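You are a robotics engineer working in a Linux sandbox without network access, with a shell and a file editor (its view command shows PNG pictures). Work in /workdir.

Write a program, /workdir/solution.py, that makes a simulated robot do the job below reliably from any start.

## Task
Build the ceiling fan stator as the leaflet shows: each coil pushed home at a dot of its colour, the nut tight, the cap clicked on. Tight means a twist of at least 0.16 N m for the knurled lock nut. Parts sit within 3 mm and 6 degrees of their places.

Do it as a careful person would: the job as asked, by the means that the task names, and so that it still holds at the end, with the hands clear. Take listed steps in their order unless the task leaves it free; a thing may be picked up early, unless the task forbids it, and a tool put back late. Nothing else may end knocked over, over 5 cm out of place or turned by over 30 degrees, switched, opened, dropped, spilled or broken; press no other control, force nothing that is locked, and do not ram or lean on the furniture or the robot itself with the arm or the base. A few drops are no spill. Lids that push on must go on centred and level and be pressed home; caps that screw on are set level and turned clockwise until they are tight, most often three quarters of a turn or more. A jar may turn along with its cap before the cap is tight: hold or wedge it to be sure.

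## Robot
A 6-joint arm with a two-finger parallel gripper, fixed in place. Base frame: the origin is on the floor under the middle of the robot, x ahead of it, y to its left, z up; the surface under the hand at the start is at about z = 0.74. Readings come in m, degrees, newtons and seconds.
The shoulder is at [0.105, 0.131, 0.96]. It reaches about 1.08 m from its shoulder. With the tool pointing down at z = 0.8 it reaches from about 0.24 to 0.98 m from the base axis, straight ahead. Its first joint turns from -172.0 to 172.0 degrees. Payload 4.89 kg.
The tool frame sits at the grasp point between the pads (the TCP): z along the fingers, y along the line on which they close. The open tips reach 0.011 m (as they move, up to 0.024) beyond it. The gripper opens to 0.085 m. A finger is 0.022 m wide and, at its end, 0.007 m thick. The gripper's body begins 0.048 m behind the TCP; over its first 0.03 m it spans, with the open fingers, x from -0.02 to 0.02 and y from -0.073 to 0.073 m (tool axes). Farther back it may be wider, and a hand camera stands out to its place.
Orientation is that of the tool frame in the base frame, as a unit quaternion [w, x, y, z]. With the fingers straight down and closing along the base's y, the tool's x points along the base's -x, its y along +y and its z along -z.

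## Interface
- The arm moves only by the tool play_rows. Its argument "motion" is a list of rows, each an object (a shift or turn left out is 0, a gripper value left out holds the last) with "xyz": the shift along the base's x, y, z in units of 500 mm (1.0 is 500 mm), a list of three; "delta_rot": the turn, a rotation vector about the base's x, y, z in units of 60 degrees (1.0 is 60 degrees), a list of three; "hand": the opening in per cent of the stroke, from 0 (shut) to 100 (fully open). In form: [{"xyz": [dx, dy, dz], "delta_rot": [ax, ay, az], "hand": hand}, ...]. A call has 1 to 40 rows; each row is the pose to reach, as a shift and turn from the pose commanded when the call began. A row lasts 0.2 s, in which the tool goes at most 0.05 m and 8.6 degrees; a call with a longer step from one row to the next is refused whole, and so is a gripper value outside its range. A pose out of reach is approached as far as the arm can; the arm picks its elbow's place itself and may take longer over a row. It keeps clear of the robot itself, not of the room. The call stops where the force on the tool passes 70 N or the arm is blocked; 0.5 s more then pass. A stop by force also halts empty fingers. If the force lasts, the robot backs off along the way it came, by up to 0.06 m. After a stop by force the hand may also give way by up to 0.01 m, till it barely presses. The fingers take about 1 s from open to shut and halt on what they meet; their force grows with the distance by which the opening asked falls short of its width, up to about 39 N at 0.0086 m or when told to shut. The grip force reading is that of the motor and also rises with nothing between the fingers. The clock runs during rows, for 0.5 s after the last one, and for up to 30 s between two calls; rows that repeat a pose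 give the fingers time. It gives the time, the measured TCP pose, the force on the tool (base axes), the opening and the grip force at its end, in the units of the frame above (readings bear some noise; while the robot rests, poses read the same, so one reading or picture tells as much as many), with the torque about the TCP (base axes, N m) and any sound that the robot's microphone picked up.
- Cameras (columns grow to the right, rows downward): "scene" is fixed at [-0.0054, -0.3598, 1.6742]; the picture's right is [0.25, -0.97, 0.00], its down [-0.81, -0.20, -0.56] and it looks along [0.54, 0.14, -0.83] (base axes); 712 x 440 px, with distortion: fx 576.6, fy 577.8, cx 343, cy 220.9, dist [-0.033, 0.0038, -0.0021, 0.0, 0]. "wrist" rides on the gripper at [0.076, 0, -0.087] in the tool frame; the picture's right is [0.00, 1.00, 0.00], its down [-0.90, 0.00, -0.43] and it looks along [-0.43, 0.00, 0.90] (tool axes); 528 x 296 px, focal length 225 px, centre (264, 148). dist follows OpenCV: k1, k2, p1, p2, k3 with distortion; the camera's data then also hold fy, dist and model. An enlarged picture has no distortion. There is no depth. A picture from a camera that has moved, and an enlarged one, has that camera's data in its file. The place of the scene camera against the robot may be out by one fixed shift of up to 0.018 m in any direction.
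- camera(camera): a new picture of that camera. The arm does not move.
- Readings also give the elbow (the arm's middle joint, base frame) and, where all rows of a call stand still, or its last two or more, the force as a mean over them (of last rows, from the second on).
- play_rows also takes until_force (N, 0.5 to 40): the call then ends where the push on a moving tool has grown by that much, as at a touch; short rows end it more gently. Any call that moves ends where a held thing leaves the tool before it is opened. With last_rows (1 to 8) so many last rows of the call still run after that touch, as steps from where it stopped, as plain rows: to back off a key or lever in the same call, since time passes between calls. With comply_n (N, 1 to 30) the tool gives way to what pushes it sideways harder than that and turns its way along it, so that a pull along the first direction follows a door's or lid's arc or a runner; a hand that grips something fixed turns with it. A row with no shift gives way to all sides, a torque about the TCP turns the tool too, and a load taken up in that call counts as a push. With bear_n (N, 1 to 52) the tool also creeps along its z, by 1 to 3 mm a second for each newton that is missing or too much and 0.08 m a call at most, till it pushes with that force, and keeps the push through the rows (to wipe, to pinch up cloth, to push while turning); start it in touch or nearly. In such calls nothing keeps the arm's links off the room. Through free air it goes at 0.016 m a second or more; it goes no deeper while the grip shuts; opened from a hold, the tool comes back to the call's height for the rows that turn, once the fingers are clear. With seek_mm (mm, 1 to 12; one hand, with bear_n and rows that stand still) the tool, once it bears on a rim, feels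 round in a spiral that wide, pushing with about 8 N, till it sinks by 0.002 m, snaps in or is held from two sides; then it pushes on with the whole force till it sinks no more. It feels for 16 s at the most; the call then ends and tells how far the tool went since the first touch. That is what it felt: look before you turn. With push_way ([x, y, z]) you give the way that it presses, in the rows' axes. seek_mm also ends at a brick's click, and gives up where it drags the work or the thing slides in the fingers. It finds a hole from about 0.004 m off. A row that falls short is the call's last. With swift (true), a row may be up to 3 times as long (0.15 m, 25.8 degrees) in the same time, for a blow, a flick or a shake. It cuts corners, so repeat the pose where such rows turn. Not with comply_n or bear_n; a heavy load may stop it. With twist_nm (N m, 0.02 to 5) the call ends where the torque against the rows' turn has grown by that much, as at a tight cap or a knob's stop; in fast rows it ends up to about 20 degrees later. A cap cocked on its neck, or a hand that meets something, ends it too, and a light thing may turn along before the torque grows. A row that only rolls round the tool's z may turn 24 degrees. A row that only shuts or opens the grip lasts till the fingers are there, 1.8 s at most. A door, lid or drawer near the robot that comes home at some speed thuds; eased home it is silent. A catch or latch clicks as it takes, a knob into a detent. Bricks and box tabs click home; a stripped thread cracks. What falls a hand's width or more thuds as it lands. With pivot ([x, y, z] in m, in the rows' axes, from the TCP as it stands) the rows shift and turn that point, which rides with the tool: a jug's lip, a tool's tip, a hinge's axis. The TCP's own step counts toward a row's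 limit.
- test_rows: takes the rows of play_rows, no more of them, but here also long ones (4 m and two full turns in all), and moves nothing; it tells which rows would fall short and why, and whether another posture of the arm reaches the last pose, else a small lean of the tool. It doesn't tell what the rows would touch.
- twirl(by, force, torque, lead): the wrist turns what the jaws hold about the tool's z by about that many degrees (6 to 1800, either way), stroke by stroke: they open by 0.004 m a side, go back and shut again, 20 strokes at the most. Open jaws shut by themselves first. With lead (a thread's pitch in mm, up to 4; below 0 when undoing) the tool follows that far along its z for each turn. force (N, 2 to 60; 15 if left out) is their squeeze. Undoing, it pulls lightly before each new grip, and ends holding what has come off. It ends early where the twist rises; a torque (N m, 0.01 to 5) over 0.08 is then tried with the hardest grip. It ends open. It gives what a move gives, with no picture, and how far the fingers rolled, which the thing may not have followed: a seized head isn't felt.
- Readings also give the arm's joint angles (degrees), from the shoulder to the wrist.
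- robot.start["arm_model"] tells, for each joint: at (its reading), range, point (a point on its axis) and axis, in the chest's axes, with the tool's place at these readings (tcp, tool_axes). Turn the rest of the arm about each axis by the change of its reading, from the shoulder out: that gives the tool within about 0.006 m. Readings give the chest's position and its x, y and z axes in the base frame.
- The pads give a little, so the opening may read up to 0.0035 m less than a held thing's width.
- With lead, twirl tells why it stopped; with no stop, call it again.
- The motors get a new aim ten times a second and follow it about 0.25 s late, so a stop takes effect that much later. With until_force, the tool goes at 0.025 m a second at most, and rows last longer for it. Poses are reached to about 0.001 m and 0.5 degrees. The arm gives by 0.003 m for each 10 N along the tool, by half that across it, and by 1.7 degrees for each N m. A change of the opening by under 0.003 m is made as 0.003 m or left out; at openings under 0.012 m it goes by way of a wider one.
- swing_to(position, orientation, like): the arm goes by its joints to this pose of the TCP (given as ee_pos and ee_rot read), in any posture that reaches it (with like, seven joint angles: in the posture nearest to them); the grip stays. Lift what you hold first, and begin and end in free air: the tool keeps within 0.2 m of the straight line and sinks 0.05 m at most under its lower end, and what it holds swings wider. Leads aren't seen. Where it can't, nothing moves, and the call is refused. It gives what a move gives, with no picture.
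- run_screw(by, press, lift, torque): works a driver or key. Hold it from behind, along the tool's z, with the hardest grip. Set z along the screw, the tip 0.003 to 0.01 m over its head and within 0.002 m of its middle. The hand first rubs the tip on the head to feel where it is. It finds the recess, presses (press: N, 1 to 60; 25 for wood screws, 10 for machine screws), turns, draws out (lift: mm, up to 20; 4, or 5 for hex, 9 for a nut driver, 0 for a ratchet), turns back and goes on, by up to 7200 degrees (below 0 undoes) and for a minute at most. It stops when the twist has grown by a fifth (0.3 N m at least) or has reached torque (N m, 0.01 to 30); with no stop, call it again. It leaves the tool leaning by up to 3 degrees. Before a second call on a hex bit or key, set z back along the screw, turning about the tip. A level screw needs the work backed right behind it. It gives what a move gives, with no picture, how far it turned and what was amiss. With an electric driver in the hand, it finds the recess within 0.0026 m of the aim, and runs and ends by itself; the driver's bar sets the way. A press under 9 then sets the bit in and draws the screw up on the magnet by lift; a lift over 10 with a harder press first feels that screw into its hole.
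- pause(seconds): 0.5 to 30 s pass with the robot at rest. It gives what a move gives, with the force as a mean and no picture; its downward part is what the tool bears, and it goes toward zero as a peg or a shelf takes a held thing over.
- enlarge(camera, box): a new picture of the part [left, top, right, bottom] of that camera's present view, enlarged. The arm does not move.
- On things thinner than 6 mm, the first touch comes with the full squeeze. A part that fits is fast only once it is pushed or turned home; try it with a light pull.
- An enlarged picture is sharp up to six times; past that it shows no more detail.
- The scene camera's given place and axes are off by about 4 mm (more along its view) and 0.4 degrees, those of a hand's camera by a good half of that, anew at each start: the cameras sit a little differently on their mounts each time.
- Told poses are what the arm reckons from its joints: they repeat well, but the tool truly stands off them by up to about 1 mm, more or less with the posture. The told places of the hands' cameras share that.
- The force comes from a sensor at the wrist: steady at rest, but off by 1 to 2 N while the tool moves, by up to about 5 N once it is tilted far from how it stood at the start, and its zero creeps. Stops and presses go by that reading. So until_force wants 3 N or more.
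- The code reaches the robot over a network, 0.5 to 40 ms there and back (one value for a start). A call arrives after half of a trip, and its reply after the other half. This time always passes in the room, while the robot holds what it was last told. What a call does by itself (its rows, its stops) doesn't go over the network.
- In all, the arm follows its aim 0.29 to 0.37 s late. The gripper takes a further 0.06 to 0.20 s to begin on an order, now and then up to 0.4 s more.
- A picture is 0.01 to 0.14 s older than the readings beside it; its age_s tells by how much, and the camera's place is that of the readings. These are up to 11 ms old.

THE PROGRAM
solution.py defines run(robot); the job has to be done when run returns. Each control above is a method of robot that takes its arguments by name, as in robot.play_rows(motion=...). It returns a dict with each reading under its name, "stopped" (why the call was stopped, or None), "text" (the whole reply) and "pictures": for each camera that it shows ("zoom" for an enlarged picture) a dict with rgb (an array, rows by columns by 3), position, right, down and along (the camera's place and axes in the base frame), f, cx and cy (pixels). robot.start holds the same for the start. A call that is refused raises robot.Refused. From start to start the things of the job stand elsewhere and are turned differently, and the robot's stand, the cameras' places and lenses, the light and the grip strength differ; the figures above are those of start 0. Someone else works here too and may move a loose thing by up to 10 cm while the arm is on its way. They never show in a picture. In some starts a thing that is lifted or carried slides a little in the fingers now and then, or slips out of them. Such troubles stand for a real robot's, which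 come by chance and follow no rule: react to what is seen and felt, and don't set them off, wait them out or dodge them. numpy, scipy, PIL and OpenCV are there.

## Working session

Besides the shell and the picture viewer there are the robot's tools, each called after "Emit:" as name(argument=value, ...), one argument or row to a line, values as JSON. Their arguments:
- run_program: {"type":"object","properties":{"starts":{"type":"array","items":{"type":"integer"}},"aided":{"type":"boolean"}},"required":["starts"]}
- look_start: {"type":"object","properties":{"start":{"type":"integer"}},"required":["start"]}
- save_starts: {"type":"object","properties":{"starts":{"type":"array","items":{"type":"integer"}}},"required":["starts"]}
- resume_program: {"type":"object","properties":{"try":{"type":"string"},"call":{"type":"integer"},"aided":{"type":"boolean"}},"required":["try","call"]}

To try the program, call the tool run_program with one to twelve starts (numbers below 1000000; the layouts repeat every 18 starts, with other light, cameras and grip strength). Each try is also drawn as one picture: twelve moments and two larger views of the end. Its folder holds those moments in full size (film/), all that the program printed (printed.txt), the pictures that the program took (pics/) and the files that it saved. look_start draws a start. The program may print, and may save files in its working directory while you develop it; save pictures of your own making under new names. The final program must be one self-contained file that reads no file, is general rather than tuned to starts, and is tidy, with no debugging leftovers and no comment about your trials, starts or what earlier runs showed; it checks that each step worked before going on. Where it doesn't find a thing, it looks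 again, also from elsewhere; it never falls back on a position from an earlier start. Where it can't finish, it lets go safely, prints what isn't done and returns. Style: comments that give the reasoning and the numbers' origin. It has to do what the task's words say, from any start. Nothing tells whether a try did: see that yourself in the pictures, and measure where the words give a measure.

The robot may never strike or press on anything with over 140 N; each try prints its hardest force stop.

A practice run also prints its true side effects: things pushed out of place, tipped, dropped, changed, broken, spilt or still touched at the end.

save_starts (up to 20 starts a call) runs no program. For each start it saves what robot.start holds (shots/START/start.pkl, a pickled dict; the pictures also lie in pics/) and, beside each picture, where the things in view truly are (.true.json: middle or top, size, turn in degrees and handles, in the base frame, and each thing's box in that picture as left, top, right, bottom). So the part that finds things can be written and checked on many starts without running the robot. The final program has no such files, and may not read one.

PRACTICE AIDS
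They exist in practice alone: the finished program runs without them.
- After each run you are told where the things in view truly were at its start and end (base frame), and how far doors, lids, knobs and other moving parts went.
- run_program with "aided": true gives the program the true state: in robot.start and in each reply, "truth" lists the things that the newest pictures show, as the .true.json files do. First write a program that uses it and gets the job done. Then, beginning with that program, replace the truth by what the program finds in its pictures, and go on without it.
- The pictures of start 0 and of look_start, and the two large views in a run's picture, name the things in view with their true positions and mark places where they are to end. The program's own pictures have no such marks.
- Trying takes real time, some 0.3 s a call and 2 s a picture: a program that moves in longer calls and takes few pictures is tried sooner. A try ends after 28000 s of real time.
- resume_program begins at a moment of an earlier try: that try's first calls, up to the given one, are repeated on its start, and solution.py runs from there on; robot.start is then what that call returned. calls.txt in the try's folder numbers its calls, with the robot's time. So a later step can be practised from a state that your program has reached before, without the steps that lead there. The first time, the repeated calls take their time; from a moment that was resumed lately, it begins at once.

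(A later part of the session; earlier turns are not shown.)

```bash
cd /workdir && cat src/00_head.py src/40_arm.py src/50_eyes.py src/60_plan.py
```

```text
"""Builds the ceiling fan stator in the leaflet's order: the red, yellow and blue coils, each pushed
home on a tooth at a dot of its colour; then, on the shaft, the joint cup (open side up), the spacer,
the bearing, the washer, the lock nut and the cap.

The ring of dots gives the stator's place and calibrates the hand camera. Loose parts are found by
fitting their shapes and colours to pictures, obstacles by stereo. Each part is looked at again just
before it is taken, and one that does not stand upright is first stood up on the board. Seats are
checked by touch, the nut by its twist and the cap by its click.

Units are metres, degrees and newtons. The sizes of the parts and of the stator are measured from
pictures; those of the hand come from its description.
"""
from itertools import product
from operator import itemgetter

import cv2
import numpy as np
from scipy import ndimage
from scipy.optimize import least_squares
from scipy.spatial import cKDTree
from scipy.spatial.transform import Rotation

# ---------------------------------------------------------------- the arm
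OPEN = 0.085
CAMERA_AT = np.array([0.076, 0.0, -0.087])  # in the tool frame
ROLL_LIMIT = 168.0   # the last joint turns 175 degrees either way; some is kept for corrections


def tip_reach(opening):
    """How far the finger tips stand beyond the TCP. They ride on 57.5 mm links, which gives
    the stated 11 mm when open and 24 mm when shut."""
    return np.sqrt(0.0575 ** 2 - (opening / 2 - 0.0055) ** 2) - 0.033


class Kinematics:
    """Closed-form inverse kinematics (elbow up, wrist unflipped) from robot.start["arm_model"]."""

    def __init__(self, start):
        model = start["arm_model"]
        base, shoulder, _, elbow, wrist1, wrist2, _ = np.array(model["point"]) + start["chest position"]
        across, wrist2_axis = np.array(model["axis"])[[1, 5]]
        tcp, tool_z = np.array(model["tcp"]) + start["chest position"], np.array(model["tool_axes"])[2]
        self.base = np.array([base[0], base[1], shoulder[2]])
        self.upper_arm = np.linalg.norm(np.cross(elbow - shoulder, across))
        self.forearm = np.linalg.norm(np.cross(wrist1 - elbow, across))
        self.side = (wrist2 - base) @ across
        self.wrist = abs((tcp - wrist2) @ wrist2_axis)
        self.hand = (tcp - wrist2) @ tool_z

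    def solve(self, pose):
        """(roll of the last joint, points along the arm from hand to elbow), or None."""
        z = pose.R[:, 2]
        centre = pose.p - self.hand * z
        span = np.linalg.norm((centre - self.base)[:2])
        if span < 2 * self.side:
            return None
        ahead = level(heading_of(centre - self.base) - np.degrees(np.arcsin(self.side / span)))
        across = np.cross(UP, ahead)
        if abs(z @ across) > 0.94:   # within 20 degrees of the wrist's singular posture
            return None
        wrist2 = centre - self.wrist * unit(np.cross(z, across))
        wrist1 = wrist2 - self.side * across
        reach = wrist1 - self.base
        length = np.linalg.norm(reach)
        # The last 8 mm of reach are left unused: the straight elbow could not correct anything.
        if not 0.25 < length < self.upper_arm + self.forearm - 0.008:
            return None
        along = (self.upper_arm ** 2 - self.forearm ** 2 + length ** 2) / (2 * length)
        lift = np.sqrt(self.upper_arm ** 2 - along ** 2)
        elbow = self.base + unit(reach) * along + np.cross(unit(reach), across) * lift
        roll = np.degrees(np.arctan2(pose.R[:, 0] @ across, pose.R[:, 1] @ across))
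        return float(roll), np.array([centre, wrist2, wrist1, elbow])

    def reaches(self, pose):
        solved = self.solve(pose)
        return solved is not None and abs(solved[0]) <= ROLL_LIMIT

    def with_roll(self, p, z, roll):
        """The pose at p whose fingers point along z, with the last joint at `roll`."""
        centre = p - self.hand * z
        span = max(np.linalg.norm((centre - self.base)[:2]), self.side)
        across = level(heading_of(centre - self.base) - np.degrees(np.arcsin(self.side / span)) + 90)
        y = unit(across - z * (z @ across))
        return Pose(p, turn(z, roll) @ np.column_stack([np.cross(y, z), y, z]))

    def roll_of(self, pose):
        rest = self.with_roll(pose.p, pose.R[:, 2], 0.0).R
        return float(np.degrees(np.arctan2(pose.R[:, 0] @ rest[:, 1], pose.R[:, 0] @ rest[:, 0])))


class Trouble(Exception):
    """A step did not go as planned; the hand is freed and the step tried again."""


class Misfit(Trouble):
    """A part did not go where it belongs; the stator is measured anew before the next try."""


class Stuck(Exception):
    """Trying again would not help."""


class Arm:
    """Absolute poses on top of play_rows, whose rows count from the commanded pose."""

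    def __init__(self, robot):
        self.robot = robot
        self.kinematics = Kinematics(robot.start)
        self.reading = robot.start
        self.aim, self.aim_sure = self.pose, True
        self.grip = OPEN
        self.load_width = None   # while a part is held: the opening under which it is gone

    @property
    def pose(self):
        w, x, y, z = self.reading["ee_rot"]
        return Pose(self.reading["ee_pos"], Rotation.from_quat([x, y, z, w]).as_matrix())

    @property
    def opening(self):
        return self.reading["opening"]

    def heard(self, sound):
        return any(line.startswith("heard") and sound in line for line in self.reading["text"].splitlines())

    def take(self, reply):
        """Note the reply of a call after which the commanded pose is only roughly known."""
        self.reading, self.aim_sure = reply, False
        self.aim = self.pose
        return reply

    def play(self, poses, grip=None, **options):
        """Run one row per pose. Returns False if the robot stopped short."""
        self.grip = self.grip if grip is None else float(np.clip(grip, 0, OPEN))
        while poses:
            # A rotation vector flips at half a turn, so a call ends before that.
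            turns = [turn_between(self.aim.R, pose.R) for pose in poses[:40]]
            count = next((i for i, t in enumerate(turns) if np.linalg.norm(t) > 165), len(turns))
            rows = [{"xyz": ((pose.p - self.aim.p) / 0.5).tolist(), "delta_rot": (t / 60).tolist(),
                     "hand": 100 * self.grip / OPEN} for pose, t in zip(poses[:count], turns)]
            self.reading = self.robot.play_rows(motion=rows, **options)
            self.aim, poses = poses[count - 1], poses[count:]
            if self.reading["stopped"] or "bear_n" in options:
                self.take(self.reading)
            if self.load_width and self.opening < self.load_width:
                self.load_width = None
                raise Trouble("the part slipped out of the fingers")
            if self.reading["stopped"]:
                return False
        return True

    def line(self, start, end, step=0.048, via=(), turning=(0, 1)):
        """Poses from start to end by way of the points `via`; the tool turns over the share
        `turning` of the way. The last joint is interpolated by its angle, so that it never takes
        the short way round through its stop."""
        za, zb = start.R[:, 2], end.R[:, 2]
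        ra, rb = self.kinematics.roll_of(start), self.kinematics.roll_of(end)
        corners = np.array([start.p, *via, end.p])
        marks = np.r_[0, np.cumsum(np.linalg.norm(np.diff(corners, axis=0), axis=1) + 1e-9)]
        count = max(1, int(np.ceil(marks[-1] / step - 1e-3)))
        while True:
            shares = np.arange(1, count + 1) / count
            points = np.column_stack([np.interp(shares * marks[-1], marks, c) for c in corners.T])
            poses = [self.kinematics.with_roll(p, unit(za + (zb - za) * s), ra + (rb - ra) * s)
                     for p, s in zip(points, np.interp(shares, turning, (0, 1)))]
            worst = max(np.linalg.norm(turn_between(a.R, b.R)) for a, b in zip([start] + poses, poses))
            if worst <= 8.2:   # a row may turn 8.6 degrees
                return poses
            count = max(count + 1, int(count * worst / 8.2))

    def follow(self, poses, grip=None):
        """Run poses through free air and come to rest. There the measured pose equals the
        commanded one, which removes what a stop by force has left unknown."""
        goal = poses[-1]
        if not self.play(poses + [goal] * 2, grip):
            # Empty fingers that slide off something count as losing it, which does no harm.
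            if self.load_width or "held thing" not in self.reading["stopped"]:
                raise Trouble("the arm was " + self.reading["stopped"])
            self.go(goal, step=0.02)
        if not self.aim_sure:
            self.aim, self.aim_sure = self.pose, True
            if np.linalg.norm(self.pose.p - goal.p) > 0.0004:
                self.go(goal)

    def go(self, goal, grip=None, step=0.048):
        self.follow(self.line(self.aim, goal, step), grip)

    def feel(self, goal, force, step=0.003, creep=0.0):
        """Go toward `goal` till the push has grown by `force`, and return whether it did. The stop
        takes effect 0.3 s late, which against a stiff thing adds 10 N for each millimetre of row,
        so the last `creep` of the way is done in rows of 1 mm."""
        way = goal.p - self.aim.p
        slow = goal.shifted(-way * min(1.0, creep / (np.linalg.norm(way) + 1e-9)))
        poses = self.line(self.aim, slow, step) + (self.line(slow, goal, 0.001) if creep else [])
        return not self.play(poses, until_force=force)

    def bear(self, force, seconds, **options):
        """Push along the fingers with this force."""
        self.play([self.aim] * round(seconds / 0.2), bear_n=force, **options)

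        self.load_width = None
        self.play([self.aim], opening)
        return self.opening


# ---------------------------------------------------------------- looking
SIGHT = unit([-0.225, 0.0, 0.974])   # in the tool frame: a line of sight well over the finger tips


def stance(target, distance, heading, tilt=0.0):
    """The tool pose from which the hand camera sees `target` along SIGHT."""
    R = tool_down(heading, tilt)
    return Pose(target - R @ (SIGHT * distance + CAMERA_AT), R)


class Eyes:
    """The hand camera."""

    def __init__(self, robot, arm):
        self.robot, self.arm = robot, arm
        self.mount = np.zeros(6)
        self.wood = BOARD_RGB
        self.whole = Picture(robot.start["pictures"]["wrist"])
        self.on_tool = arm.pose.inverse() * self.whole.told

    def snap(self, target=None, zoom=1.0):
        """Picture data, enlarged round `target` if there is one."""
        if target is None:
            return self.robot.camera(camera="wrist")["pictures"]["wrist"]
        self.whole.pose = self.arm.pose * self.on_tool
        size = np.array(self.whole.rgb.shape[1::-1])
        half = size / 2 / zoom
        middle = np.clip(self.whole.project(target), half, size - half)
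        box = np.r_[middle - half, middle + half].tolist()
        return self.robot.enlarge(camera="wrist", box=box)["pictures"]["zoom"]

    def view(self, target, zoom, board, parts):
        view = View(self.snap(target, zoom), self.mount, board, self.wood, parts)
        self.wood = view.wood
        return view


def spot_stator(robot, arm, eyes):
    """A first guess (centre, phase) from the scene camera, else from the hand camera up high."""
    middle = np.array([0.55, 0.0, TABLE_Z + CORE_HEIGHT])   # of what the arm can reach
    pictures = list(robot.start["pictures"].values())
    for side in (0.0, -0.35, 0.35, None):
        score, centre, phase = max((find_dot_ring(Picture(data), middle, 0.6) for data in pictures), key=first)
        if score > 0.68:   # more than eight dots' worth; clutter may pass for half of the twelve
            return centre, phase
        if side is not None:
            target = middle + (0, side, 0)
            arm.go(stance(target, 0.42, heading_of(-target)))
            pictures = [eyes.snap(), robot.camera(camera="scene")["pictures"]["scene"]]
    raise Trouble("the stator is not to be seen")


def view_dots(arm, eyes, centre, phase):
    """Four unlike views of the dots, which fix both the stator's place and how the hand camera sits
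    on its mount. Returns the views and a better (centre, phase)."""
    home, views = heading_of(-centre), []
    for distance, swing, tilt, zoom in ((0.32, 60, 0, 2.4), (0.19, 0, 0, 1.5), (0.26, 0, 28, 2), (0.24, -60, 0, 1.9)):
        arm.go(stance(centre, distance, home + swing, tilt), grip=OPEN)
        picture = Picture(eyes.snap(centre, zoom))
        score, seen_at, seen_phase = find_dot_ring(picture, centre, 0.11)
        # The colours repeat after half a turn; the numbering must not jump between views.
        seen_phase += 180 * round((phase - seen_phase) / 180)
        dots = dot_pixels(picture, seen_at, seen_phase) if score > 0.5 else {}
        if len(dots) >= 5:
            centre, phase = seen_at, seen_phase
            views.append((picture, dots))
    if len(views) < 3:
        raise Trouble("the stator's dots do not show")
    centre, phase, _, rms = adjust_bundle(views, centre, phase, 0.01)
    if rms > 1.0:
        raise Trouble("the views of the stator disagree")
    return views, centre, phase


def feel_core_height(arm, centre, phase):
    """Pictures give the height only to a millimetre, so the shut fingers touch a bare tooth."""
    heading = phase + 30 * round((heading_of(-centre) - phase) / 30)
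    on_tooth = Pose(centre + level(heading) * 0.066 + UP * tip_reach(0), tool_down(heading))
    arm.go(on_tooth.shifted(UP * 0.09), grip=0)
    arm.go(on_tooth.shifted(UP * 0.005))
    if not arm.feel(on_tooth.shifted(-UP * 0.005), 4, step=0.001):
        raise Trouble("there is no tooth where the pictures show one")
    arm.bear(5, 1.2)
    height = arm.pose.p[2] - tip_reach(0)
    arm.go(on_tooth.shifted(UP * 0.09))
    return height


def measure_stator(arm, eyes, centre, phase, height=None):
    """The stator's (centre, phase) to a few tenths of a millimetre, which a coil needs to find its tooth."""
    views, centre, phase = view_dots(arm, eyes, centre, phase)
    centre[2] = height or feel_core_height(arm, centre, phase)
    centre, phase, eyes.mount, _ = adjust_bundle(views, centre, phase, 0.00005)
    return centre, phase


def measure_board(arm, eyes, core, phase):
    """The board's outline, from a picture whose rows run along it."""
    across = min((phase + 90, phase - 90), key=lambda heading: level(heading) @ core)
    arm.go(stance(core, 0.46, across), grip=OPEN)
    picture = Picture(eyes.snap(), eyes.mount)
    board = Board.find(picture, core, phase)
    grid = board.grid(0.005)
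    eyes.wood = np.median(picture.sample(picture.rgb, grid)[picture.shows(grid)], axis=0)
    return board


# ---------------------------------------------------------------- keeping clear of things
SHAFT_HEIGHT = 0.069   # over the core
ROOMY = 0.005          # a gap that the errors of arm and pictures do not use up


def thin_out(points, cell):
    """One point per cube of this size, and the number of points that each stands for."""
    cubes = np.floor(points / cell).astype(np.int64) @ (1, 1 << 16, 1 << 32)
    _, index, counts = np.unique(cubes, return_index=True, return_counts=True)
    return points[index], counts


def fixed_points(board):
    """Points on the board's upper edge and on the stator with its coils and shaft."""
    edge = board.grid(0.002)
    edge = np.vstack([edge[0], edge[-1], edge[:, 0], edge[:, -1]] * 3)   # thrice, so as not to pass for strays
    disc = level_grid(board.core, STATOR_RADIUS, 0.004)
    disc[..., 2] += COIL_RISE * (board.from_shaft(disc) > 0.045)
    shaft = [board.core + level(h) * 0.008 + UP * z for h in range(0, 360, 45)
             for z in np.arange(0, SHAFT_HEIGHT + 0.006, 0.004)]
    return np.vstack([edge, disc[board.from_shaft(disc) < STATOR_RADIUS], shaft])


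def hand_boxes(opening):
    """Lower and upper corners of boxes in the tool frame that hold the hand's half with y > 0.
    All but the first two have 4 mm to spare, as their sizes are less sure."""
    y, tip = opening / 2, tip_reach(opening)
    boxes = np.array([
        [-0.011, y, tip - 0.019, 0.011, y + 0.008, tip],             # end of the finger
        [-0.0135, y, tip - 0.038, 0.0135, y + 0.018, tip - 0.019],   # its root
        [-0.024, 0, tip - 0.055, 0.024, y + 0.037, tip - 0.038],     # links
        [-0.024, 0, -0.078, 0.024, 0.074, tip - 0.055],              # body
        [-0.044, 0, -0.110, 0.044, 0.074, -0.074],
        [-0.049, 0, -0.230, 0.049, 0.049, -0.110],                   # flange and force sensor
        [0.040, 0, -0.125, 0.100, 0.021, -0.066]])                   # camera
    return boxes[:, :3], boxes[:, 3:]


class Obstacles:
    """Points on everything that the hand must not touch, and the ground under them."""

    def __init__(self, points, board, kinematics):
        self.points, self.board, self.kinematics = points.astype(np.float32), board, kinematics
        self.tree = cKDTree(points)

    def gap(self, pose, opening, load=None):
        """The room round hand, wrist and `load` (a Grasp) at this pose; -1 if it is out of reach."""
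        if not self.kinematics.reaches(pose):
            return -1.0
        low, high = hand_boxes(opening)
        if load:
            half = np.abs(load.in_hand.R) @ load.kind.half
            low, high = np.vstack([low, load.in_hand.p - half]), np.vstack([high, load.in_hand.p + half])
        local = pose.to_local(self.points)
        local[:, 1] = np.abs(local[:, 1])
        local = local[((local > low.min(0) - 0.012) & (local < high.max(0) + 0.012)).all(1), None]
        gaps = np.r_[np.maximum(low - local, local - high).max(-1).min(-1), [0.012] * 3]
        # The ground's height is known to a millimetre, so less room will do there.
        picks = np.array(list(product((0, 1), repeat=3)), bool)[:, None]
        corners = np.where(picks, high, low).reshape(-1, 3)
        corners = pose.to_world(np.vstack([corners, corners * (1, -1, 1)]))
        over_ground = (corners[:, 2] - self.board.ground(corners)).min() + 0.003
        # Wrist housings and forearm are balls of 70 mm.
        joints = self.kinematics.solve(pose)[1]
        balls = np.vstack([joints[:3], joints[2] + np.outer((0.2, 0.4), joints[3] - joints[2])])
        round_arm = min(self.tree.query(balls, k=[3])[0].min(), balls[:, 2].min() - self.board.top) - 0.07
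        # The two nearest points may be strays of the stereo matcher.
        return float(min(np.partition(gaps, 2)[2], over_ground, round_arm))

    def approach_gap(self, pose, opening, least):
        """The same for the way in along the fingers, and for the way down to that. The search ends
        at the first gap under `least`."""
        back, gap = [backed_off(pose, share * APPROACH) for share in (0, 0.5, 1)], np.inf
        for station in back + [back[-1].shifted(UP * 0.05)]:
            gap = min(gap, self.gap(station, opening))
            if gap < least:
                break
        return gap


# ---------------------------------------------------------------- choosing a grasp
APPROACH = 0.035
STAND_TILTS = (-58, 35)   # beyond these tilts the hand's body or its camera comes down to the board
SIDES = [level(heading) for heading in (0, 90, 180, 270)]
# How far the finger tips pass a part's middle. They stay 2 mm or more over its foot, and over the
# cup's rim when they bring the spacer.
TIPS_PAST = {CUP: 0.0015, SPACER: 0.001, BEARING: 0.003, WASHER: 0.003, NUT: 0.0035, CAP: 0.005,
             **{kind: 0.006 for kind in COILS.values()}}
# Where no square grasp has room or is in reach, the pads may close askew and turn the part as they do.
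ASKEW_WAYS = [unit(level(heading) + UP * rise) for heading in range(0, 360, 15) for rise in (0, -0.3, 0.3)]
ASKEW_COST = 5


def backed_off(pose, by):
    return pose.shifted(-pose.R[:, 2] * by)


class Pinch:
    """What pads that close along y do to a part: they meet it at the width `extent` and turn it by
    `skew` degrees till it is square to them, at `pose` and with `width`."""

    def __init__(self, part, y):
        kind = part.kind
        R = frame_on(part.pose.R[:, 2], y + 1e-6) if kind.is_round else part.pose.R
        nearest = np.abs(y @ R).argmax()
        axis = R[:, nearest] * np.sign(y @ R[:, nearest])
        self.part, self.y, self.skew = part, y, angle_between(y, axis)
        self.width, self.extent = 2 * kind.half[nearest], 2 * kind.depth_below(frame_on(y).T @ R)
        self.pose = Pose(part.pose.p, Rotation.align_vectors([y], [axis])[0].as_matrix() @ R)


class Grasp:
    """A way to take a part. Only a part that is taken squarely from above while it stands upright
    is `final`, fit to be mounted; any other is set down on the board first."""

    def __init__(self, pinch, R, past, spare):
        self.pinch, self.kind, self.width = pinch, pinch.part.kind, pinch.width
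        self.opening = min(OPEN, pinch.extent + 2 * spare)
        self.pose = Pose(pinch.pose.p - R[:, 2] * (tip_reach(self.width) - past), R)
        self.in_hand = self.pose.inverse() * pinch.pose
        # The openings that the held part may give: the pads yield by up to 3.5 mm, and a coil taken
        # over its corners may turn either way, to 22 or 28 mm.
        self.narrowest, self.widest = self.width - 0.0035 - 0.006 * (pinch.skew > 30), pinch.extent + 0.0015
        along_hole = not self.kind.is_round and abs(self.in_hand.R[1, 0]) > 0.5
        self.final = pinch.part.upright and pinch.skew < 1 and R[2, 2] < -0.9999 and past > 0 and not along_hole

    def tilt_to_lay(self, ups):
        """The least tilt of the hand that makes one of these directions of the part point up, if any."""
        ups = [self.in_hand.R @ up for up in ups]
        tilts = [np.degrees(np.arctan2(-up[0], -up[2])) for up in ups if abs(up[1]) < 0.15]
        return min((t for t in tilts if STAND_TILTS[0] <= t <= STAND_TILTS[1]), key=abs, default=None)

    def set_down_plan(self):
        """(grasps still needed after this one, tilt of the hand) for setting the part down: upright
        if that can be done, else on a side to be stood up from there, else as it lay."""
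        for grasps, ups in ((1, self.kind.tops), (2, SIDES)):
            tilt = self.tilt_to_lay(ups)
            if tilt is not None:
                return grasps, tilt
        return 3, np.clip(np.degrees(np.arcsin(-self.pose.R[2, 0])), *STAND_TILTS)


def square_ways(part):
    """The ways in which the pads can close flat on a part."""
    R = part.pose.R
    if part.kind.is_round:
        return [frame_on(R[:, 2], UP + (1e-6, 0, 0)) @ level(heading) for heading in range(0, 360, 15)]
    return [*R.T, *-R.T]


def grasp_options(part, ways_to_close):
    """(cost, Grasp) pairs. The cost counts 4 for each step still to come, and a little for awkwardness."""
    depths = range(3 if TIPS_PAST[part.kind] >= 0.005 else 1)
    for pinch in (Pinch(part, y) for y in ways_to_close if abs(y[2]) < 0.7):
        y, down = pinch.y, frame_on(pinch.y, -UP)[:, 0]
        for tilt in (0, 10, -10, 20, -20, 28, -30, 33, -38, -45, -51, -56):
            z = turn(y, -tilt) @ down
            R = np.column_stack([np.cross(y, z), y, z])
            # A shallow grip and a narrow opening are for tight spots, such as beside the board's edge.
            for shallow, tight in product(depths, (0, 1)):
                grasp = Grasp(pinch, R, TIPS_PAST[part.kind] - 0.004 * shallow, 0.003 if tight else 0.006)
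                steps = 0 if grasp.final else grasp.set_down_plan()[0]
                awkward = abs(tilt) / 30 + 3 * abs(y[2]) + 1.5 * (shallow + tight) + pinch.skew / 10
                yield 4 * steps + awkward + ASKEW_COST * (pinch.skew > 1), grasp


def plan_grasp(part, obstacles, failed=(), askew=True):
    """The (cost, Grasp) that is cheapest once lack of room is counted in; None if there is none.
    Grasps like those at the poses `failed` are shunned."""
    best = None
    for ways_to_close in (square_ways(part), ASKEW_WAYS if askew else []):
        for cost, grasp in sorted(grasp_options(part, ways_to_close), key=first):
            if best and cost >= best[0]:
                break
            gap = obstacles.approach_gap(grasp.pose, grasp.opening, -0.008)
            if gap < -0.008:
                continue
            cost += 0.5 * (1000 * max(0.0, ROOMY - gap)) ** 2 + abs(obstacles.kinematics.roll_of(grasp.pose)) / 200
            cost += 10 * sum(np.linalg.norm(pose.p - grasp.pose.p) < 0.02
                             and abs(pose.R[:, 1] @ grasp.pose.R[:, 1]) > 0.95
                             and angle_between(pose.R[:, 2], grasp.pose.R[:, 2]) < 15 for pose in failed)
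            if best is None or cost < best[0]:
                best = (cost, grasp)
        if best and best[0] < ASKEW_COST + 8:
            break
    return best


def plan_set_down(grasp, obstacles, near):
    """The tool pose that sets the held part on a free spot of the board from which the next grasp
    is easy, or None."""
    board, (grasps, tilt) = obstacles.board, grasp.set_down_plan()
    spots = board.grid(0.015, inset=0.015 + grasp.kind.half[0]).reshape(-1, 3)
    on_board = obstacles.points[obstacles.points[:, 2] > board.top + 0.003]
    room = cKDTree(on_board[:, :2]).query(spots[:, :2], k=[3])[0][:, 0] - grasp.kind.half[0]
    merit = np.minimum(room, 0.05) - 0.04 * np.linalg.norm((spots - near)[:, :2], axis=1)
    enough = 1.0 + 5.5 * (grasps - 1)   # the cost of a plain next grasp
    best, tried = None, 0
    for spot in spots[np.argsort(-merit)[:180:3]]:
        for swing in (0, 30, -30, 60, -60, 90, -90, 120, -120, 150, -150):
            R = tool_down(heading_of(-spot) + swing, tilt)
            lying = Pose(spot + UP * grasp.kind.depth_below(R @ grasp.in_hand.R), R @ grasp.in_hand.R)
            pose = Pose(lying.p - R @ grasp.in_hand.p, R)
            # The hand comes down by feel, so a finger may touch the board a little before the part.
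            if obstacles.approach_gap(pose.shifted(UP * 0.005), grasp.width + 0.012, ROOMY) < ROOMY:
                continue
            flat = min(laid_flat(grasp.kind, lying.R), key=lambda F: np.linalg.norm(turn_between(F, lying.R)))
            then = plan_grasp(Part(grasp.kind, Pose(lying.p, flat), 1.0, True), obstacles, askew=False)
            if then and (best is None or then[0] < best[0]):
                best = (then[0], pose)
            tried += 1
            if best and (best[0] < enough or tried >= 30):
                return best[1]


def round_the_stator(start, end, core, radius):
    """Corners of the level way from start to end that keeps this far from the shaft."""
    a, b = (start - core)[:2], (end - core)[:2]
    sweep = (heading_of(b) - heading_of(a) + 180) % 360 - 180
    normal = np.array([b[1] - a[1], a[0] - b[0]])
    corners = []
    for share in np.linspace(0, 1, 2 + int(abs(sweep) / 12))[1:-1]:
        out = level(heading_of(a) + share * sweep)
        straight = (normal @ a) / (normal @ out[:2])
        corners.append(np.r_[core[:2], start[2] + share * (end[2] - start[2])] + out * max(radius, straight))
    return corners
```

```bash
cd /workdir && cat src/34_parts.py; cat dev/wrap.py; ls runs | tail -15
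```

```text
# ---------------------------------------------------------------- how the parts look
# Each material as measured on close pictures, in one or two shades: the colour, the spread of the
# two tints of colour_features(), and how dark and bright the light makes it.
MATERIALS = {
    "red": [((168, 42, 27), (0.06, 0.035), (0.25, 1.2))],
    "yellow": [((184, 138, 19), (0.035, 0.045), (0.22, 1.3))],
    "blue": [((40, 67, 105), (0.05, 0.035), (0.25, 1.35)),
             ((85, 72, 80), (0.05, 0.035), (0.25, 1.35))],      # a flange's thin edge, blurred into the copper
    "copper": [((159, 76, 23), (0.07, 0.035), (0.3, 1.5)),
               ((229, 166, 114), (0.05, 0.035), (0.95, 1.2))],  # its gloss
    "white": [((185, 165, 124), (0.02, 0.02), (0.7, 1.25))],
    "brass": [((116, 79, 24), (0.03, 0.03), (0.45, 1.6))],
    "shade": [((32, 21, 8), (0.06, 0.06), (0.3, 1.6))],
    "steel": [((115, 102, 75), (0.025, 0.025), (0.8, 2.3))],
    "seal": [((55, 47, 35), (0.02, 0.025), (0.7, 3.0))],
    "grey": [((55, 47, 35), (0.02, 0.025), (0.55, 1.3))],
    "fibre": [((143, 54, 29), (0.04, 0.025), (0.6, 1.2))],
    "black": [((36, 32, 26), (0.025, 0.03), (0.5, 1.4)),
              ((21, 15, 9), (0.025, 0.03), (0.7, 1.5))],        # its sides, lit by the wood
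    "bore": [((12, 10, 8), (0.04, 0.04), (0.15, 2.2))],
}


def colour_features(rgb):
    """Red over green, green over blue and log brightness. The 15 calms the noise in the dark."""
    r, g, b = np.moveaxis(rgb, -1, 0)
    total = r + g + b + 15
    return np.stack([(r - g) / total, (g - b) / total, np.log(total / (BOARD_RGB.sum() + 15))], -1)


class View(Picture):
    """A hand camera picture that tells for each pixel how much it speaks for a material."""

    def __init__(self, data, mount, board, wood, parts):
        super().__init__(data, mount)
        smooth = cv2.GaussianBlur(self.rgb.astype(np.float32), (0, 0), 0.8)
        # Exposure and cast change from picture to picture: the bare board serves as grey card.
        grid = board.grid(0.003)
        seen = self.sample(smooth, grid)[self.shows(grid, 1)]
        tint = colour_features(seen * (BOARD_RGB / wood)) - colour_features(BOARD_RGB)
        bare = seen[(np.abs(tint) < (0.035, 0.035, 0.7)).all(-1)]
        self.wood = np.median(bare, axis=0) if len(bare) > 20 else wood
        self.features = colour_features(smooth * (BOARD_RGB / self.wood)).astype(np.float32)
        # The picture's histogram, with the known parts left out, tells how common each colour is anyway.
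        rest = np.ones(self.rgb.shape[:2], bool)
        for part in parts:
            rest &= self.gap_to(part.kind, part.pose) > 0.003
        size = np.array([0.02, 0.02, 0.15])
        cells = np.clip((self.features + (0.4, 0.4, 3.3)) / size, 0, (59, 49, 31)).astype(int)
        cells = np.ravel_multi_index(np.moveaxis(cells, -1, 0), (60, 50, 32))
        counts = np.bincount(cells[rest], minlength=60 * 50 * 32).reshape(60, 50, 32) / max(1, rest.sum())
        self.common = np.log(ndimage.gaussian_filter(counts, 0.8) / size.prod() + 1.0).ravel()[cells]
        self.maps = {}

    def gap_to(self, kind, pose):
        """Per pixel: how far it lies outside the outline of a part at this pose, in metres."""
        outside = np.ones(self.rgb.shape[:2], np.uint8)
        pixels = self.project(pose.to_world(kind.samples[2.0][:, :3])).clip(-5000, 5000)
        cv2.fillConvexPoly(outside, cv2.convexHull(np.rint(pixels).astype(np.int32)), 0)
        if outside.all():
            return outside * np.inf
        return cv2.distanceTransform(outside, cv2.DIST_L2, 3) * self.pose.to_local(pose.p)[2] / self.f[0]

    def evidence(self, material):
        """Per pixel, from -1 to 1: is this colour likelier on the material than anywhere else?"""
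        if material not in self.maps:
            own = -np.inf
            for rgb, tints, gains in MATERIALS[material]:
                limits = colour_features(np.outer(gains, rgb))[:, 2]
                # The shade of the material that is as bright as the pixel, as far as there is one.
                gain = (np.exp(self.features[..., 2].clip(*limits)) * (BOARD_RGB.sum() + 15) - 15) / sum(rgb)
                misses = (self.features - colour_features(gain[..., None] * rgb)) / (*tints, 0.15)
                volume = 2 * np.pi * np.prod(tints) * (np.ptp(limits) + 0.38)   # of that Gaussian tube
                own = np.maximum(own, -0.5 * (misses ** 2).sum(-1) - np.log(volume))
            self.maps[material] = np.tanh((own - self.common) / 2).astype(np.float32)
        return self.maps[material]

    def stack(self, materials, blur):
        """The evidence maps one under the other, blurred by that many pixels."""
        key = (materials, round(blur * 2) / 2)
        if key not in self.maps:
            self.maps[key] = np.vstack([cv2.GaussianBlur(self.evidence(m), (0, 0), max(key[1], 0.5))
                                        for m in materials])
        return self.maps[key]


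def cell_middles(a, b, step):
    count = max(1, int(round(abs(b - a) / step)))
    return a + (b - a) * (np.arange(count) + 0.5) / count, abs(b - a) / count


def coil_surface(colour, step):
    """Patches (points, normal, area of each point, material) in mm. The hole runs along x through
    two 22 x 28 flanges; the winding between them stands back by 1 mm."""
    octant = [(0, 11, (6.3, 11), (0, 14), colour), (0, 11, (0, 6.3), (7.3, 14), colour),
              (1, 11, (9, 11), (0, 14), colour), (2, 14, (9, 11), (0, 11), colour),
              (1, 10, (0, 9), (0, 13), "copper"), (2, 13, (0, 9), (0, 10), "copper")]
    for axis, depth, span_a, span_b, material in octant:
        (a, da), (b, db) = cell_middles(*span_a, step), cell_middles(*span_b, step)
        points = np.insert(np.array(list(product(a, b)), float), axis, depth, axis=1)
        for signs in product((1, -1), repeat=3):
            yield points * signs, np.eye(3)[axis] * signs, da * db, material


def turned_surface(profile, step):
    """The same for a profile of (r, z) to (r, z) strokes, drawn with the outside on their left."""
    for r0, z0, r1, z1, material in profile:
        length = np.hypot(r1 - r0, z1 - z0)
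        places, width = cell_middles(0, length, step)
        for s in places / length:
            r, z = r0 + (r1 - r0) * s, z0 + (z1 - z0) * s
            angles, arc = cell_middles(0, 2 * np.pi, step / r)
            out = np.column_stack([np.cos(angles), np.sin(angles), np.zeros_like(angles)])
            yield out * r + UP * z, (out * (z0 - z1) + UP * (r1 - r0)) / length, width * arc * r, material


class Kind:
    """A kind of part: its size, how its surface looks and the ways it can lie."""

    def __init__(self, name, size, surface, is_round, tops=(UP, -UP)):
        self.name, self.is_round = name, is_round
        self.tops = tops   # the directions in its own frame of which one has to point up on the stator
        self.half = np.array(size) / 2000
        self.materials = tuple(dict.fromkeys(patch[3] for patch in surface(3.0)))
        self.samples = {}
        for step in (3.5, 2.0, 1.0):
            patches = [np.column_stack([p / 1000, np.broadcast_to(n, p.shape),
                                        np.tile([a, self.materials.index(m)], (len(p), 1))])
                       for p, n, a, m in surface(step)]
            self.samples[step] = np.vstack(patches).astype(np.float32)
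        if is_round:
            angles = [(0, 0, 0), (0, 180, 0), *product(range(0, 360, 20), (25, 50, 70, 90), (0,))]
        else:
            angles = list(product(range(0, 180, 15), range(-60, 91, 30), range(0, 180, 30)))
        self.attitudes = Rotation.from_euler("ZYX", angles, degrees=True).as_matrix()

    @classmethod
    def coil(cls, colour):
        return cls(colour + " coil", (22, 22, 28), lambda step: coil_surface(colour, step), False)

    @classmethod
    def ring(cls, name, diameter, height, side, face):
        """A part that looks alike from both ends; `face` lists (outer r, inner r, material).
        A side that mirrors its surroundings has no material."""
        r, z = diameter / 2, height / 2
        profile = [stroke for a, b, m in face for stroke in ((b, z, a, z, m), (a, -z, b, -z, m))]
        profile += [(r, z, r, -z, side)] if side else []
        return cls(name, (diameter, diameter, height), lambda step: turned_surface(profile, step), True)

    def depth_below(self, R):
        """How far the lowest point lies under the middle at orientations R."""
        up = np.abs(R[..., 2, :])
        if self.is_round:
            return self.half[0] * np.hypot(up[..., 0], up[..., 1]) + self.half[2] * up[..., 2]
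        return up @ self.half

    def outside_by(self, pose, points):
        """About how far points lie outside the part's hull."""
        local = np.abs(pose.to_local(points))
        if self.is_round:
            local[:, 0] = local[:, 1] = np.hypot(local[:, 0], local[:, 1])
        return (local - self.half).max(-1)


COILS = {colour: Kind.coil(colour) for colour in ("red", "yellow", "blue")}
CUP = Kind.ring("joint cup", 56, 11, "white", [(28, 12, "white")])
SPACER = Kind.ring("spacer", 23, 20, "brass", [(11.5, 7.5, "brass"), (7.5, 0, "shade")])
BEARING = Kind.ring("bearing", 35, 11, None, [(17.5, 14.5, "steel"), (14.5, 10.7, "seal"), (10.7, 7.7, "steel")])
WASHER = Kind.ring("washer", 28, 2, "fibre", [(14, 8.4, "fibre")])
NUT = Kind.ring("nut", 34, 12, "grey", [(17, 7.5, "grey")])
CAP_PROFILE = [(0, 8.9, 6.7, 8.9, "black"), (6.7, 8.9, 10.3, 4.4, "black"), (10.3, 4.4, 10.3, -8.9, "black"),
               (10.3, -8.9, 6.5, -8.9, "black"), (6.5, -8.9, 0, -8.9, "bore")]
CAP = Kind("cap", (21, 21, 18), lambda step: turned_surface(CAP_PROFILE, step), True, tops=[UP])
PEG_HEIGHT = 0.010   # the washer waits on a stepped peg
KINDS = [*COILS.values(), CUP, SPACER, BEARING, WASHER, NUT, CAP]


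# ---------------------------------------------------------------- fitting parts to pictures
def match(kind, views, p, R, step):
    """For poses (p, R), by material: the evidence summed over what the part would cover, and that area.

    The sum is largest where the model covers all pixels of its materials and no others."""
    samples = kind.samples[step]
    points, normals, areas, material = samples[:, :3].T, samples[:, 3:6].T, samples[:, 6], samples[:, 7]
    by_material = np.eye(len(kind.materials), dtype=np.float32)[material.astype(int)]
    total, covered = 0.0, 0.0
    for view in views:
        rows, cols = view.rgb.shape[:2]
        Rc, pc = (view.pose.R.T @ R).astype(np.float32), view.pose.to_local(p).astype(np.float32)
        x, y, z = (Rc[:, i] @ points + pc[:, i:i + 1] for i in range(3))
        facing = -np.einsum("kij,ki->kj", Rc, pc) @ normals - (points * normals).sum(0)
        pixels = np.maximum(facing, 0) * areas / (z * z * z)
        (fx, fy), (cx, cy) = view.f.tolist(), view.centre.tolist()
        u, v = x / z * fx + cx, y / z * fy + cy
        u[(v < 0) | (v > rows - 1)] = -2
        maps = view.stack(kind.materials, 0.35 * step / 1000 * fx / float(np.median(pc[:, 2])))
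        total += (cv2.remap(maps, u, v + material * rows, cv2.INTER_LINEAR) * pixels) @ by_material
        covered += pixels @ by_material
    return total, covered


def refine(kind, views, pose, freedom, step, floor=None):
    """Climb to the best match. Each row of `freedom` is a way to vary the pose (shift and rotation
    vector, base axes) and gives the first search width. With `floor` the part's lowest point stays
    at that height. Returns (summed evidence, pose)."""
    rng = np.random.default_rng(0)
    freedom = np.array(freedom, float)
    count = 16 * len(freedom)
    mean, spread = np.zeros(len(freedom)), np.eye(len(freedom))

    def poses(x):
        change = x @ freedom
        p, R = pose.p + change[:, :3], Rotation.from_rotvec(change[:, 3:]).as_matrix() @ pose.R
        if floor is not None:
            p[:, 2] = floor + kind.depth_below(R)
        return p, R

    for _ in range(6 + len(freedom)):
        offsets = rng.standard_normal((count // 2, len(freedom))) @ np.linalg.cholesky(spread).T
        tries = mean + np.vstack([offsets, -offsets])
        best = tries[np.argsort(-match(kind, views, *poses(tries), step)[0].sum(1))[:count // 6]]
        spread = 0.2 * spread + 0.8 * (best - mean).T @ (best - mean) / len(best)
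        mean = best.mean(0)
    p, R = poses(mean[None])
    return match(kind, views, p, R, step)[0].sum(), Pose(p[0], R[0])


def ways(shifts, by, axes=(), degrees=0.0):
    """Rows for refine(): shifts of `by` along some vectors, turns of `degrees` about others."""
    return ([np.r_[np.multiply(s, by), 0, 0, 0] for s in shifts]
            + [np.r_[0, 0, 0, np.multiply(a, np.radians(degrees))] for a in axes])


def quality_of(kind, views, pose):
    """Up to 1: the mean evidence over what a part at this pose would cover."""
    evidence, covered = (sums[0] for sums in match(kind, views, pose.p[None], pose.R[None], 1.0))
    # A thin part seen edge on would fit any scrap of its colour, so it has to fill its full face.
    face = sum(np.pi * kind.half[0] ** 2 * 1e6 / view.pose.to_local(pose.p)[2] ** 2 for view in views)
    quality = evidence.sum() / max(covered.sum(), 0.6 * face)
    # A patch of something larger, such as paper or a finger, has the same colour all round it.
    for view in views:
        gap = view.gap_to(kind, pose)
        band = (gap > 0.002) & (gap < 0.006)
        alike = np.mean(view.evidence(kind.materials[0])[band] > 0) if band.any() else 1.0
        quality -= 2 * max(0.0, alike - 0.1) / len(views)
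    return float(quality)


class Part:
    """A part as seen. `resting` tells that it lies flat on a known level."""

    def __init__(self, kind, pose, quality, resting):
        self.kind, self.pose, self.quality, self.resting = kind, pose, quality, resting

    @property
    def upright(self):
        return self.resting and any(self.pose.R[2] @ top > 0.99 for top in self.kind.tops)

    def overlaps(self, other):
        return np.linalg.norm((self.pose.p - other.pose.p)[:2]) < 0.72 * (self.kind.half[0] + other.kind.half[0])


def laid_flat(kind, R):
    """The orientations near R in which the part can lie on a level surface."""
    ups = (R[:, 2], frame_on(R[:, 2], UP + 1e-6)[:, 0]) if kind.is_round else R.T
    ups = [up * np.sign(up[2]) for up in ups if abs(up[2]) > 0.55]
    return [Rotation.align_vectors([UP], [up])[0].as_matrix() @ R for up in ups]


def look_alikes(kind, R):
    """A coil that is rolled by a quarter turn about its hole looks much the same."""
    return [R] if kind.is_round else [R, R @ turn((1, 0, 0), 90)]


def unlikely(kind, pose, board):
    """0 to 0.5: how far a pose would have the part float beside the board or sink into it."""
    points = pose.to_world(kind.samples[3.5][:, :3])
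    if points[:, 2].min() > board.top - 0.003:
        fault = -board.inside_by(pose.p)
    else:
        fault = np.minimum(board.inside_by(points), board.top - points[:, 2]).max()
    return float(np.clip((fault - 0.002) / 0.01, 0, 0.5))


def fit_part(kind, views, guess, board, close):
    """The part whose middle is within some 12 mm of `guess`, a point on its ground. Only `close`
    pictures from well apart can tell the height of a part that lies on something unknown."""
    level_ways, step = np.eye(3)[:2], 1.0 if close else 2.0
    floors = [guess[2]]
    if abs(board.inside_by(guess)) < 0.025:
        floors = [board.top, board.top - BOARD_THICKNESS]
    if kind is WASHER:
        floors.append(board.top + PEG_HEIGHT)
    if board.from_shaft(guess) < STATOR_RADIUS:
        floors = [board.core[2], board.core[2] + COIL_RISE]

    def turns(R):
        return R.T[:2] if kind.is_round else np.eye(3)

    shifts = np.array(list(product(range(-12, 13, 4), range(-12, 13, 4), (0,)))) / 1000
    R = np.repeat(kind.attitudes, len(shifts), axis=0)
    leaning, flat = [], []
    for floor in floors:
        p = np.r_[guess[:2], floor] + shifts + UP * kind.depth_below(kind.attitudes)[:, None, None]
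        scores = match(kind, views, p.reshape(-1, 3), R, 3.5)[0].sum(1).reshape(p.shape[:2])
        starts = [Pose(p[i, scores[i].argmax()], kind.attitudes[i]) for i in np.argsort(-scores.max(1))[:4]]
        fits = [refine(kind, views, s, ways(level_ways, 0.002, turns(s.R), 10), 2.0, floor) for s in starts]
        pose = max(fits, key=first)[1]
        for R1 in look_alikes(kind, pose.R):
            leaning.append(refine(kind, views, Pose(pose.p, R1), ways(level_ways, 0.001, turns(R1), 4), step, floor))
        rests = [R1 for R0 in laid_flat(kind, pose.R) for R1 in look_alikes(kind, R0)]
        if kind is CAP and close:   # as high as wide, it has much the same outline however it lies
            rests = [R1 for R1 in kind.attitudes if not 0.01 < abs(R1[2, 2]) < 0.99]
        for laid in rests:
            spin = [] if kind.is_round and abs(laid[2, 2]) > 0.9 else [UP]
            flat.append(refine(kind, views, Pose(pose.p, laid), ways(level_ways, 0.0015, spin, 5), step, floor))

    def likeliest(fits):
        return max(((total - abs(total) * unlikely(kind, pose, board), pose) for total, pose in fits), key=first)

    total, pose = likeliest(leaning)
    if close:
        free = refine(kind, views, pose, ways(np.diag([1, 1, 3]), 0.002, turns(pose.R), 6), step)
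        total, pose = max((total, pose), (0.85 * free[0], free[1]), key=first)
    # Most parts lie flat, above all away from the board's edge. If that explains the pictures
    # nearly as well, it is the surer pose.
    flat_total, flat_pose = likeliest(flat)
    resting = bool(flat_total > total * (0.85 if board.inside_by(pose.p) > 0.02 else 0.92))
    pose = flat_pose if resting else pose
    return Part(kind, pose, quality_of(kind, views, pose), resting)


def find_blobs(kind, views, board, centre, half):
    """Points on the ground round `centre` over which all views show the kind's materials."""
    step = 0.002
    grid = level_grid(centre, half, step)
    grid[..., 2] = board.support(grid)
    size = 0.55 * kind.half[0] / step
    blob, own = np.inf, np.inf
    for view in views:
        seen = [view.sample(view.evidence(m), grid + UP * 1.3 * kind.half[2]).clip(0) for m in kind.materials]
        some = np.max(seen, axis=0)
        blob = np.minimum(blob, cv2.GaussianBlur(some, (0, 0), size) - cv2.GaussianBlur(some, (0, 0), 2.5 * size))
        own = np.minimum(own, cv2.GaussianBlur(seen[0], (0, 0), 1.5 * size))
    peaks = (blob == ndimage.maximum_filter(blob, int(3 * size))) & (blob > 0.12) & (own > 0.02)
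    return grid[peaks][np.argsort(-blob[peaks])]




# ======================= development wrapper (not part of the final file)
import pickle, time, traceback
_run = run
_SKIP = ('clock','ee_pos','ee_rot','force','wrist_torque','opening','grip_force','joint angles','elbow','chest position','chest axes',"joints allow a turn about the tool's z of",'truth','mean force')
_LOG = []; _REC = []; _S = {'truth': [], 'n': 0, 'clock': 0}
def _l(*a):
    _LOG.append(' '.join(str(x) for x in a))
def _r(x, n=1, k=1000): return np.round(np.asarray(x) * k, n).tolist()
class _Robot:
    def __init__(s, r): s.r = r; s.start = r.start; s.Refused = r.Refused
    def __getattr__(s, name):
        f = getattr(s.r, name)
        def call(**kw):
            _S['n'] += 1
            try: r = f(**kw)
            except s.Refused as e: _l('#%d' % _S['n'], name, 'REFUSED', e); raise
            _S['clock'] = r.get('clock', _S['clock'])
            if name in ('camera', 'enlarge'):
                _S['truth'] = r.get('truth', []); _l('#%d' % _S['n'], name)
                _REC.append(('pic', _S['n'], list(r['pictures'].values())[0], _S['truth']))
            else:
                o = {k: v for k, v in kw.items() if k != 'motion'}
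                _l('#%d' % _S['n'], r['clock'], name[:5], len(kw.get('motion', ())), o or '', r['ee_pos'], r['force'], r['wrist_torque'][2], r['opening'], r['grip_force'], [l[:110] for l in r['text'].split('\n') if l.split(':')[0] not in _SKIP] or '')
            return r
        return call
def _hook(owner, name, after):
    f = getattr(owner, name) if not isinstance(owner, dict) else owner[name]
    def g(*a, **k):
        t = time.process_time(); r = f(*a, **k); after(r, time.process_time() - t, *a); return r
    if isinstance(owner, dict): owner[name] = g
    else: setattr(owner, name, g)
def _near(p):
    T = [t for t in _S['truth'] if np.linalg.norm(np.array(t['centre']) - p) < .02 and 'core' not in t['name']]
    return [(t['name'], _r(p - np.array(t['centre'])), t['yaw'], t['tilt']) for t in T[:1]]
def _part(p): return p and '%s %s tilt %.0f yaw %.0f q %.2f rest %d' % (p.kind.name, _r(p.pose.p, 3, 1), np.degrees(np.arccos(np.clip(p.pose.R[2, 2] if p.kind is CAP else abs(p.pose.R[2, 2]), -1, 1))), heading_of(p.pose.R[:, 0]), p.quality, p.resting)
def _ex(r, t, b, guess):
    _l('* examine', _part(guess), '->', _part(r), r and _near(r.pose.p), '%.1fs' % t); _REC.append(('examine', _S['n'], guess.kind.name, guess.pose.p, r and (r.pose.p, r.pose.R, r.quality, r.resting), b.cloud.astype(np.float32)[np.linalg.norm(b.cloud - guess.pose.p, axis=1) < .3]))
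def _sv(r, t, b, kinds):
    _l('* survey %.1fs cloud' % t, len(b.cloud), 'board', _r(b.board.low), _r(b.board.high)); [_l('   ', _part(p)) for p in sorted(b.parts, key=lambda p: (p.kind.name, -p.quality))]
    _REC.append(('survey', _S['n'], b.cloud.astype(np.float32), b.board.core, b.phase, b.eyes.mount, heading_of(b.board.frame.R[:, 0]), b.board.low, b.board.high, b.eyes.wood))
def _sl(r, t, b):
    P = b.arm.pose; T = [t for t in _S['truth'] if np.linalg.norm(np.array(t['centre']) - P.to_world(b.grasp.in_hand.p)) < .02 and 'core' not in t['name']]
    _l('* load', b.grasp.kind.name, _r(r), [(_r(P.to_local(t['centre']) - b.grasp.in_hand.p), t['tilt']) for t in T[:1]])
    _REC.append(('load', _S['n'], b.grasp.kind.name, (P.p, P.R), (b.grasp.in_hand.p, b.grasp.in_hand.R), (b.grasp.in_hand.p + UP * r, b.grasp.in_hand.R)))
_pick = Builder.pick
def _pk(b, part, g):
    ob = b.bench.obstacles(without=part)
    _l('* pick', part.kind.name, 'final', g.final, 'tilt %.0f' % np.degrees(np.arcsin(-g.pose.R[2, 0])), 'w', _r(g.width), 'open', _r(g.opening), 'gap', _r(ob.approach_gap(g.pose, g.opening, -1)), 'skew %.0f lean %.0f' % (g.pinch.skew, np.degrees(np.arcsin(g.pose.R[2, 1]))), 'then %.0f' % g.set_down_plan()[1], 'roll %.0f' % b.arm.kinematics.roll_of(g.pose))
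    return _pick(b, part, g)
Builder.pick = _pk
_hook(Bench, 'examine', _ex); _hook(Bench, 'survey', _sv); _hook(Builder, 'see_load', _sl)
_hook(Builder, 'touch', lambda r, t, *a: _l('* touch', a[1].name, a[2:], _r(r), a[0].clicked))
_hook(Builder, 'holds_twist', lambda r, t, *a: _l('* twist', r))
_hook(Builder, 'mount_coil', lambda r, t, b, n: _l('* MOUNTED', n, _r(b.coil_shift)))
_hook(globals(), 'plan_set_down', lambda r, t, *a: _l('* set_down', r and _r(r.p, 3, 1), '%.1fs' % t))
_hook(globals(), 'measure_stator', lambda r, t, a, e, *x: _l('* stator', _r(r[0]), round(r[1], 2), _r(e.mount, 2)))
_letgo = Builder.let_go
def _lg(b, by):
    if b.grasp.kind.is_round and hasattr(b.robot, 'camera'): _l('* let go', b.grasp.kind.name, _r(b.arm.pose.to_world(b.grasp.in_hand.p) - b.core - UP * b.grasp.kind.half[2]))
    return _letgo(b, by)
Builder.let_go = _lg
_print = print
def print(*a): _print(_S['n'], *[str(x)[:90] for x in a]); _l('* PRINT', *a)
def run(robot):
    try: _run(_Robot(robot))
    except BaseException: _l(traceback.format_exc()); _print(traceback.format_exc()[-600:])
    finally:
        try:
            P = robot.camera(camera='scene'); T = P.get('truth', []); sv = [r for r in _REC if r[0] == 'survey'][0]
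            _l('* END', [(t['name'][:3], round(1000 * float(np.linalg.norm((np.array(t['centre']) - sv[3])[:2])), 1), round(1000 * float(t['centre'][2] - sv[3][2]), 1), t['tilt']) for t in T])
        except BaseException: pass
        open('log.txt', 'w').write('\n'.join(_LOG) + '\n'); pickle.dump(_REC, open('rec.pkl', 'wb'))
020_start2
020_start4
020_start9
021_start55
021_start56
021_start59
021_start60
021_start61
021_start64
021_start65
021_start66
021_start68
021_start69
021_start70
021_start72
```

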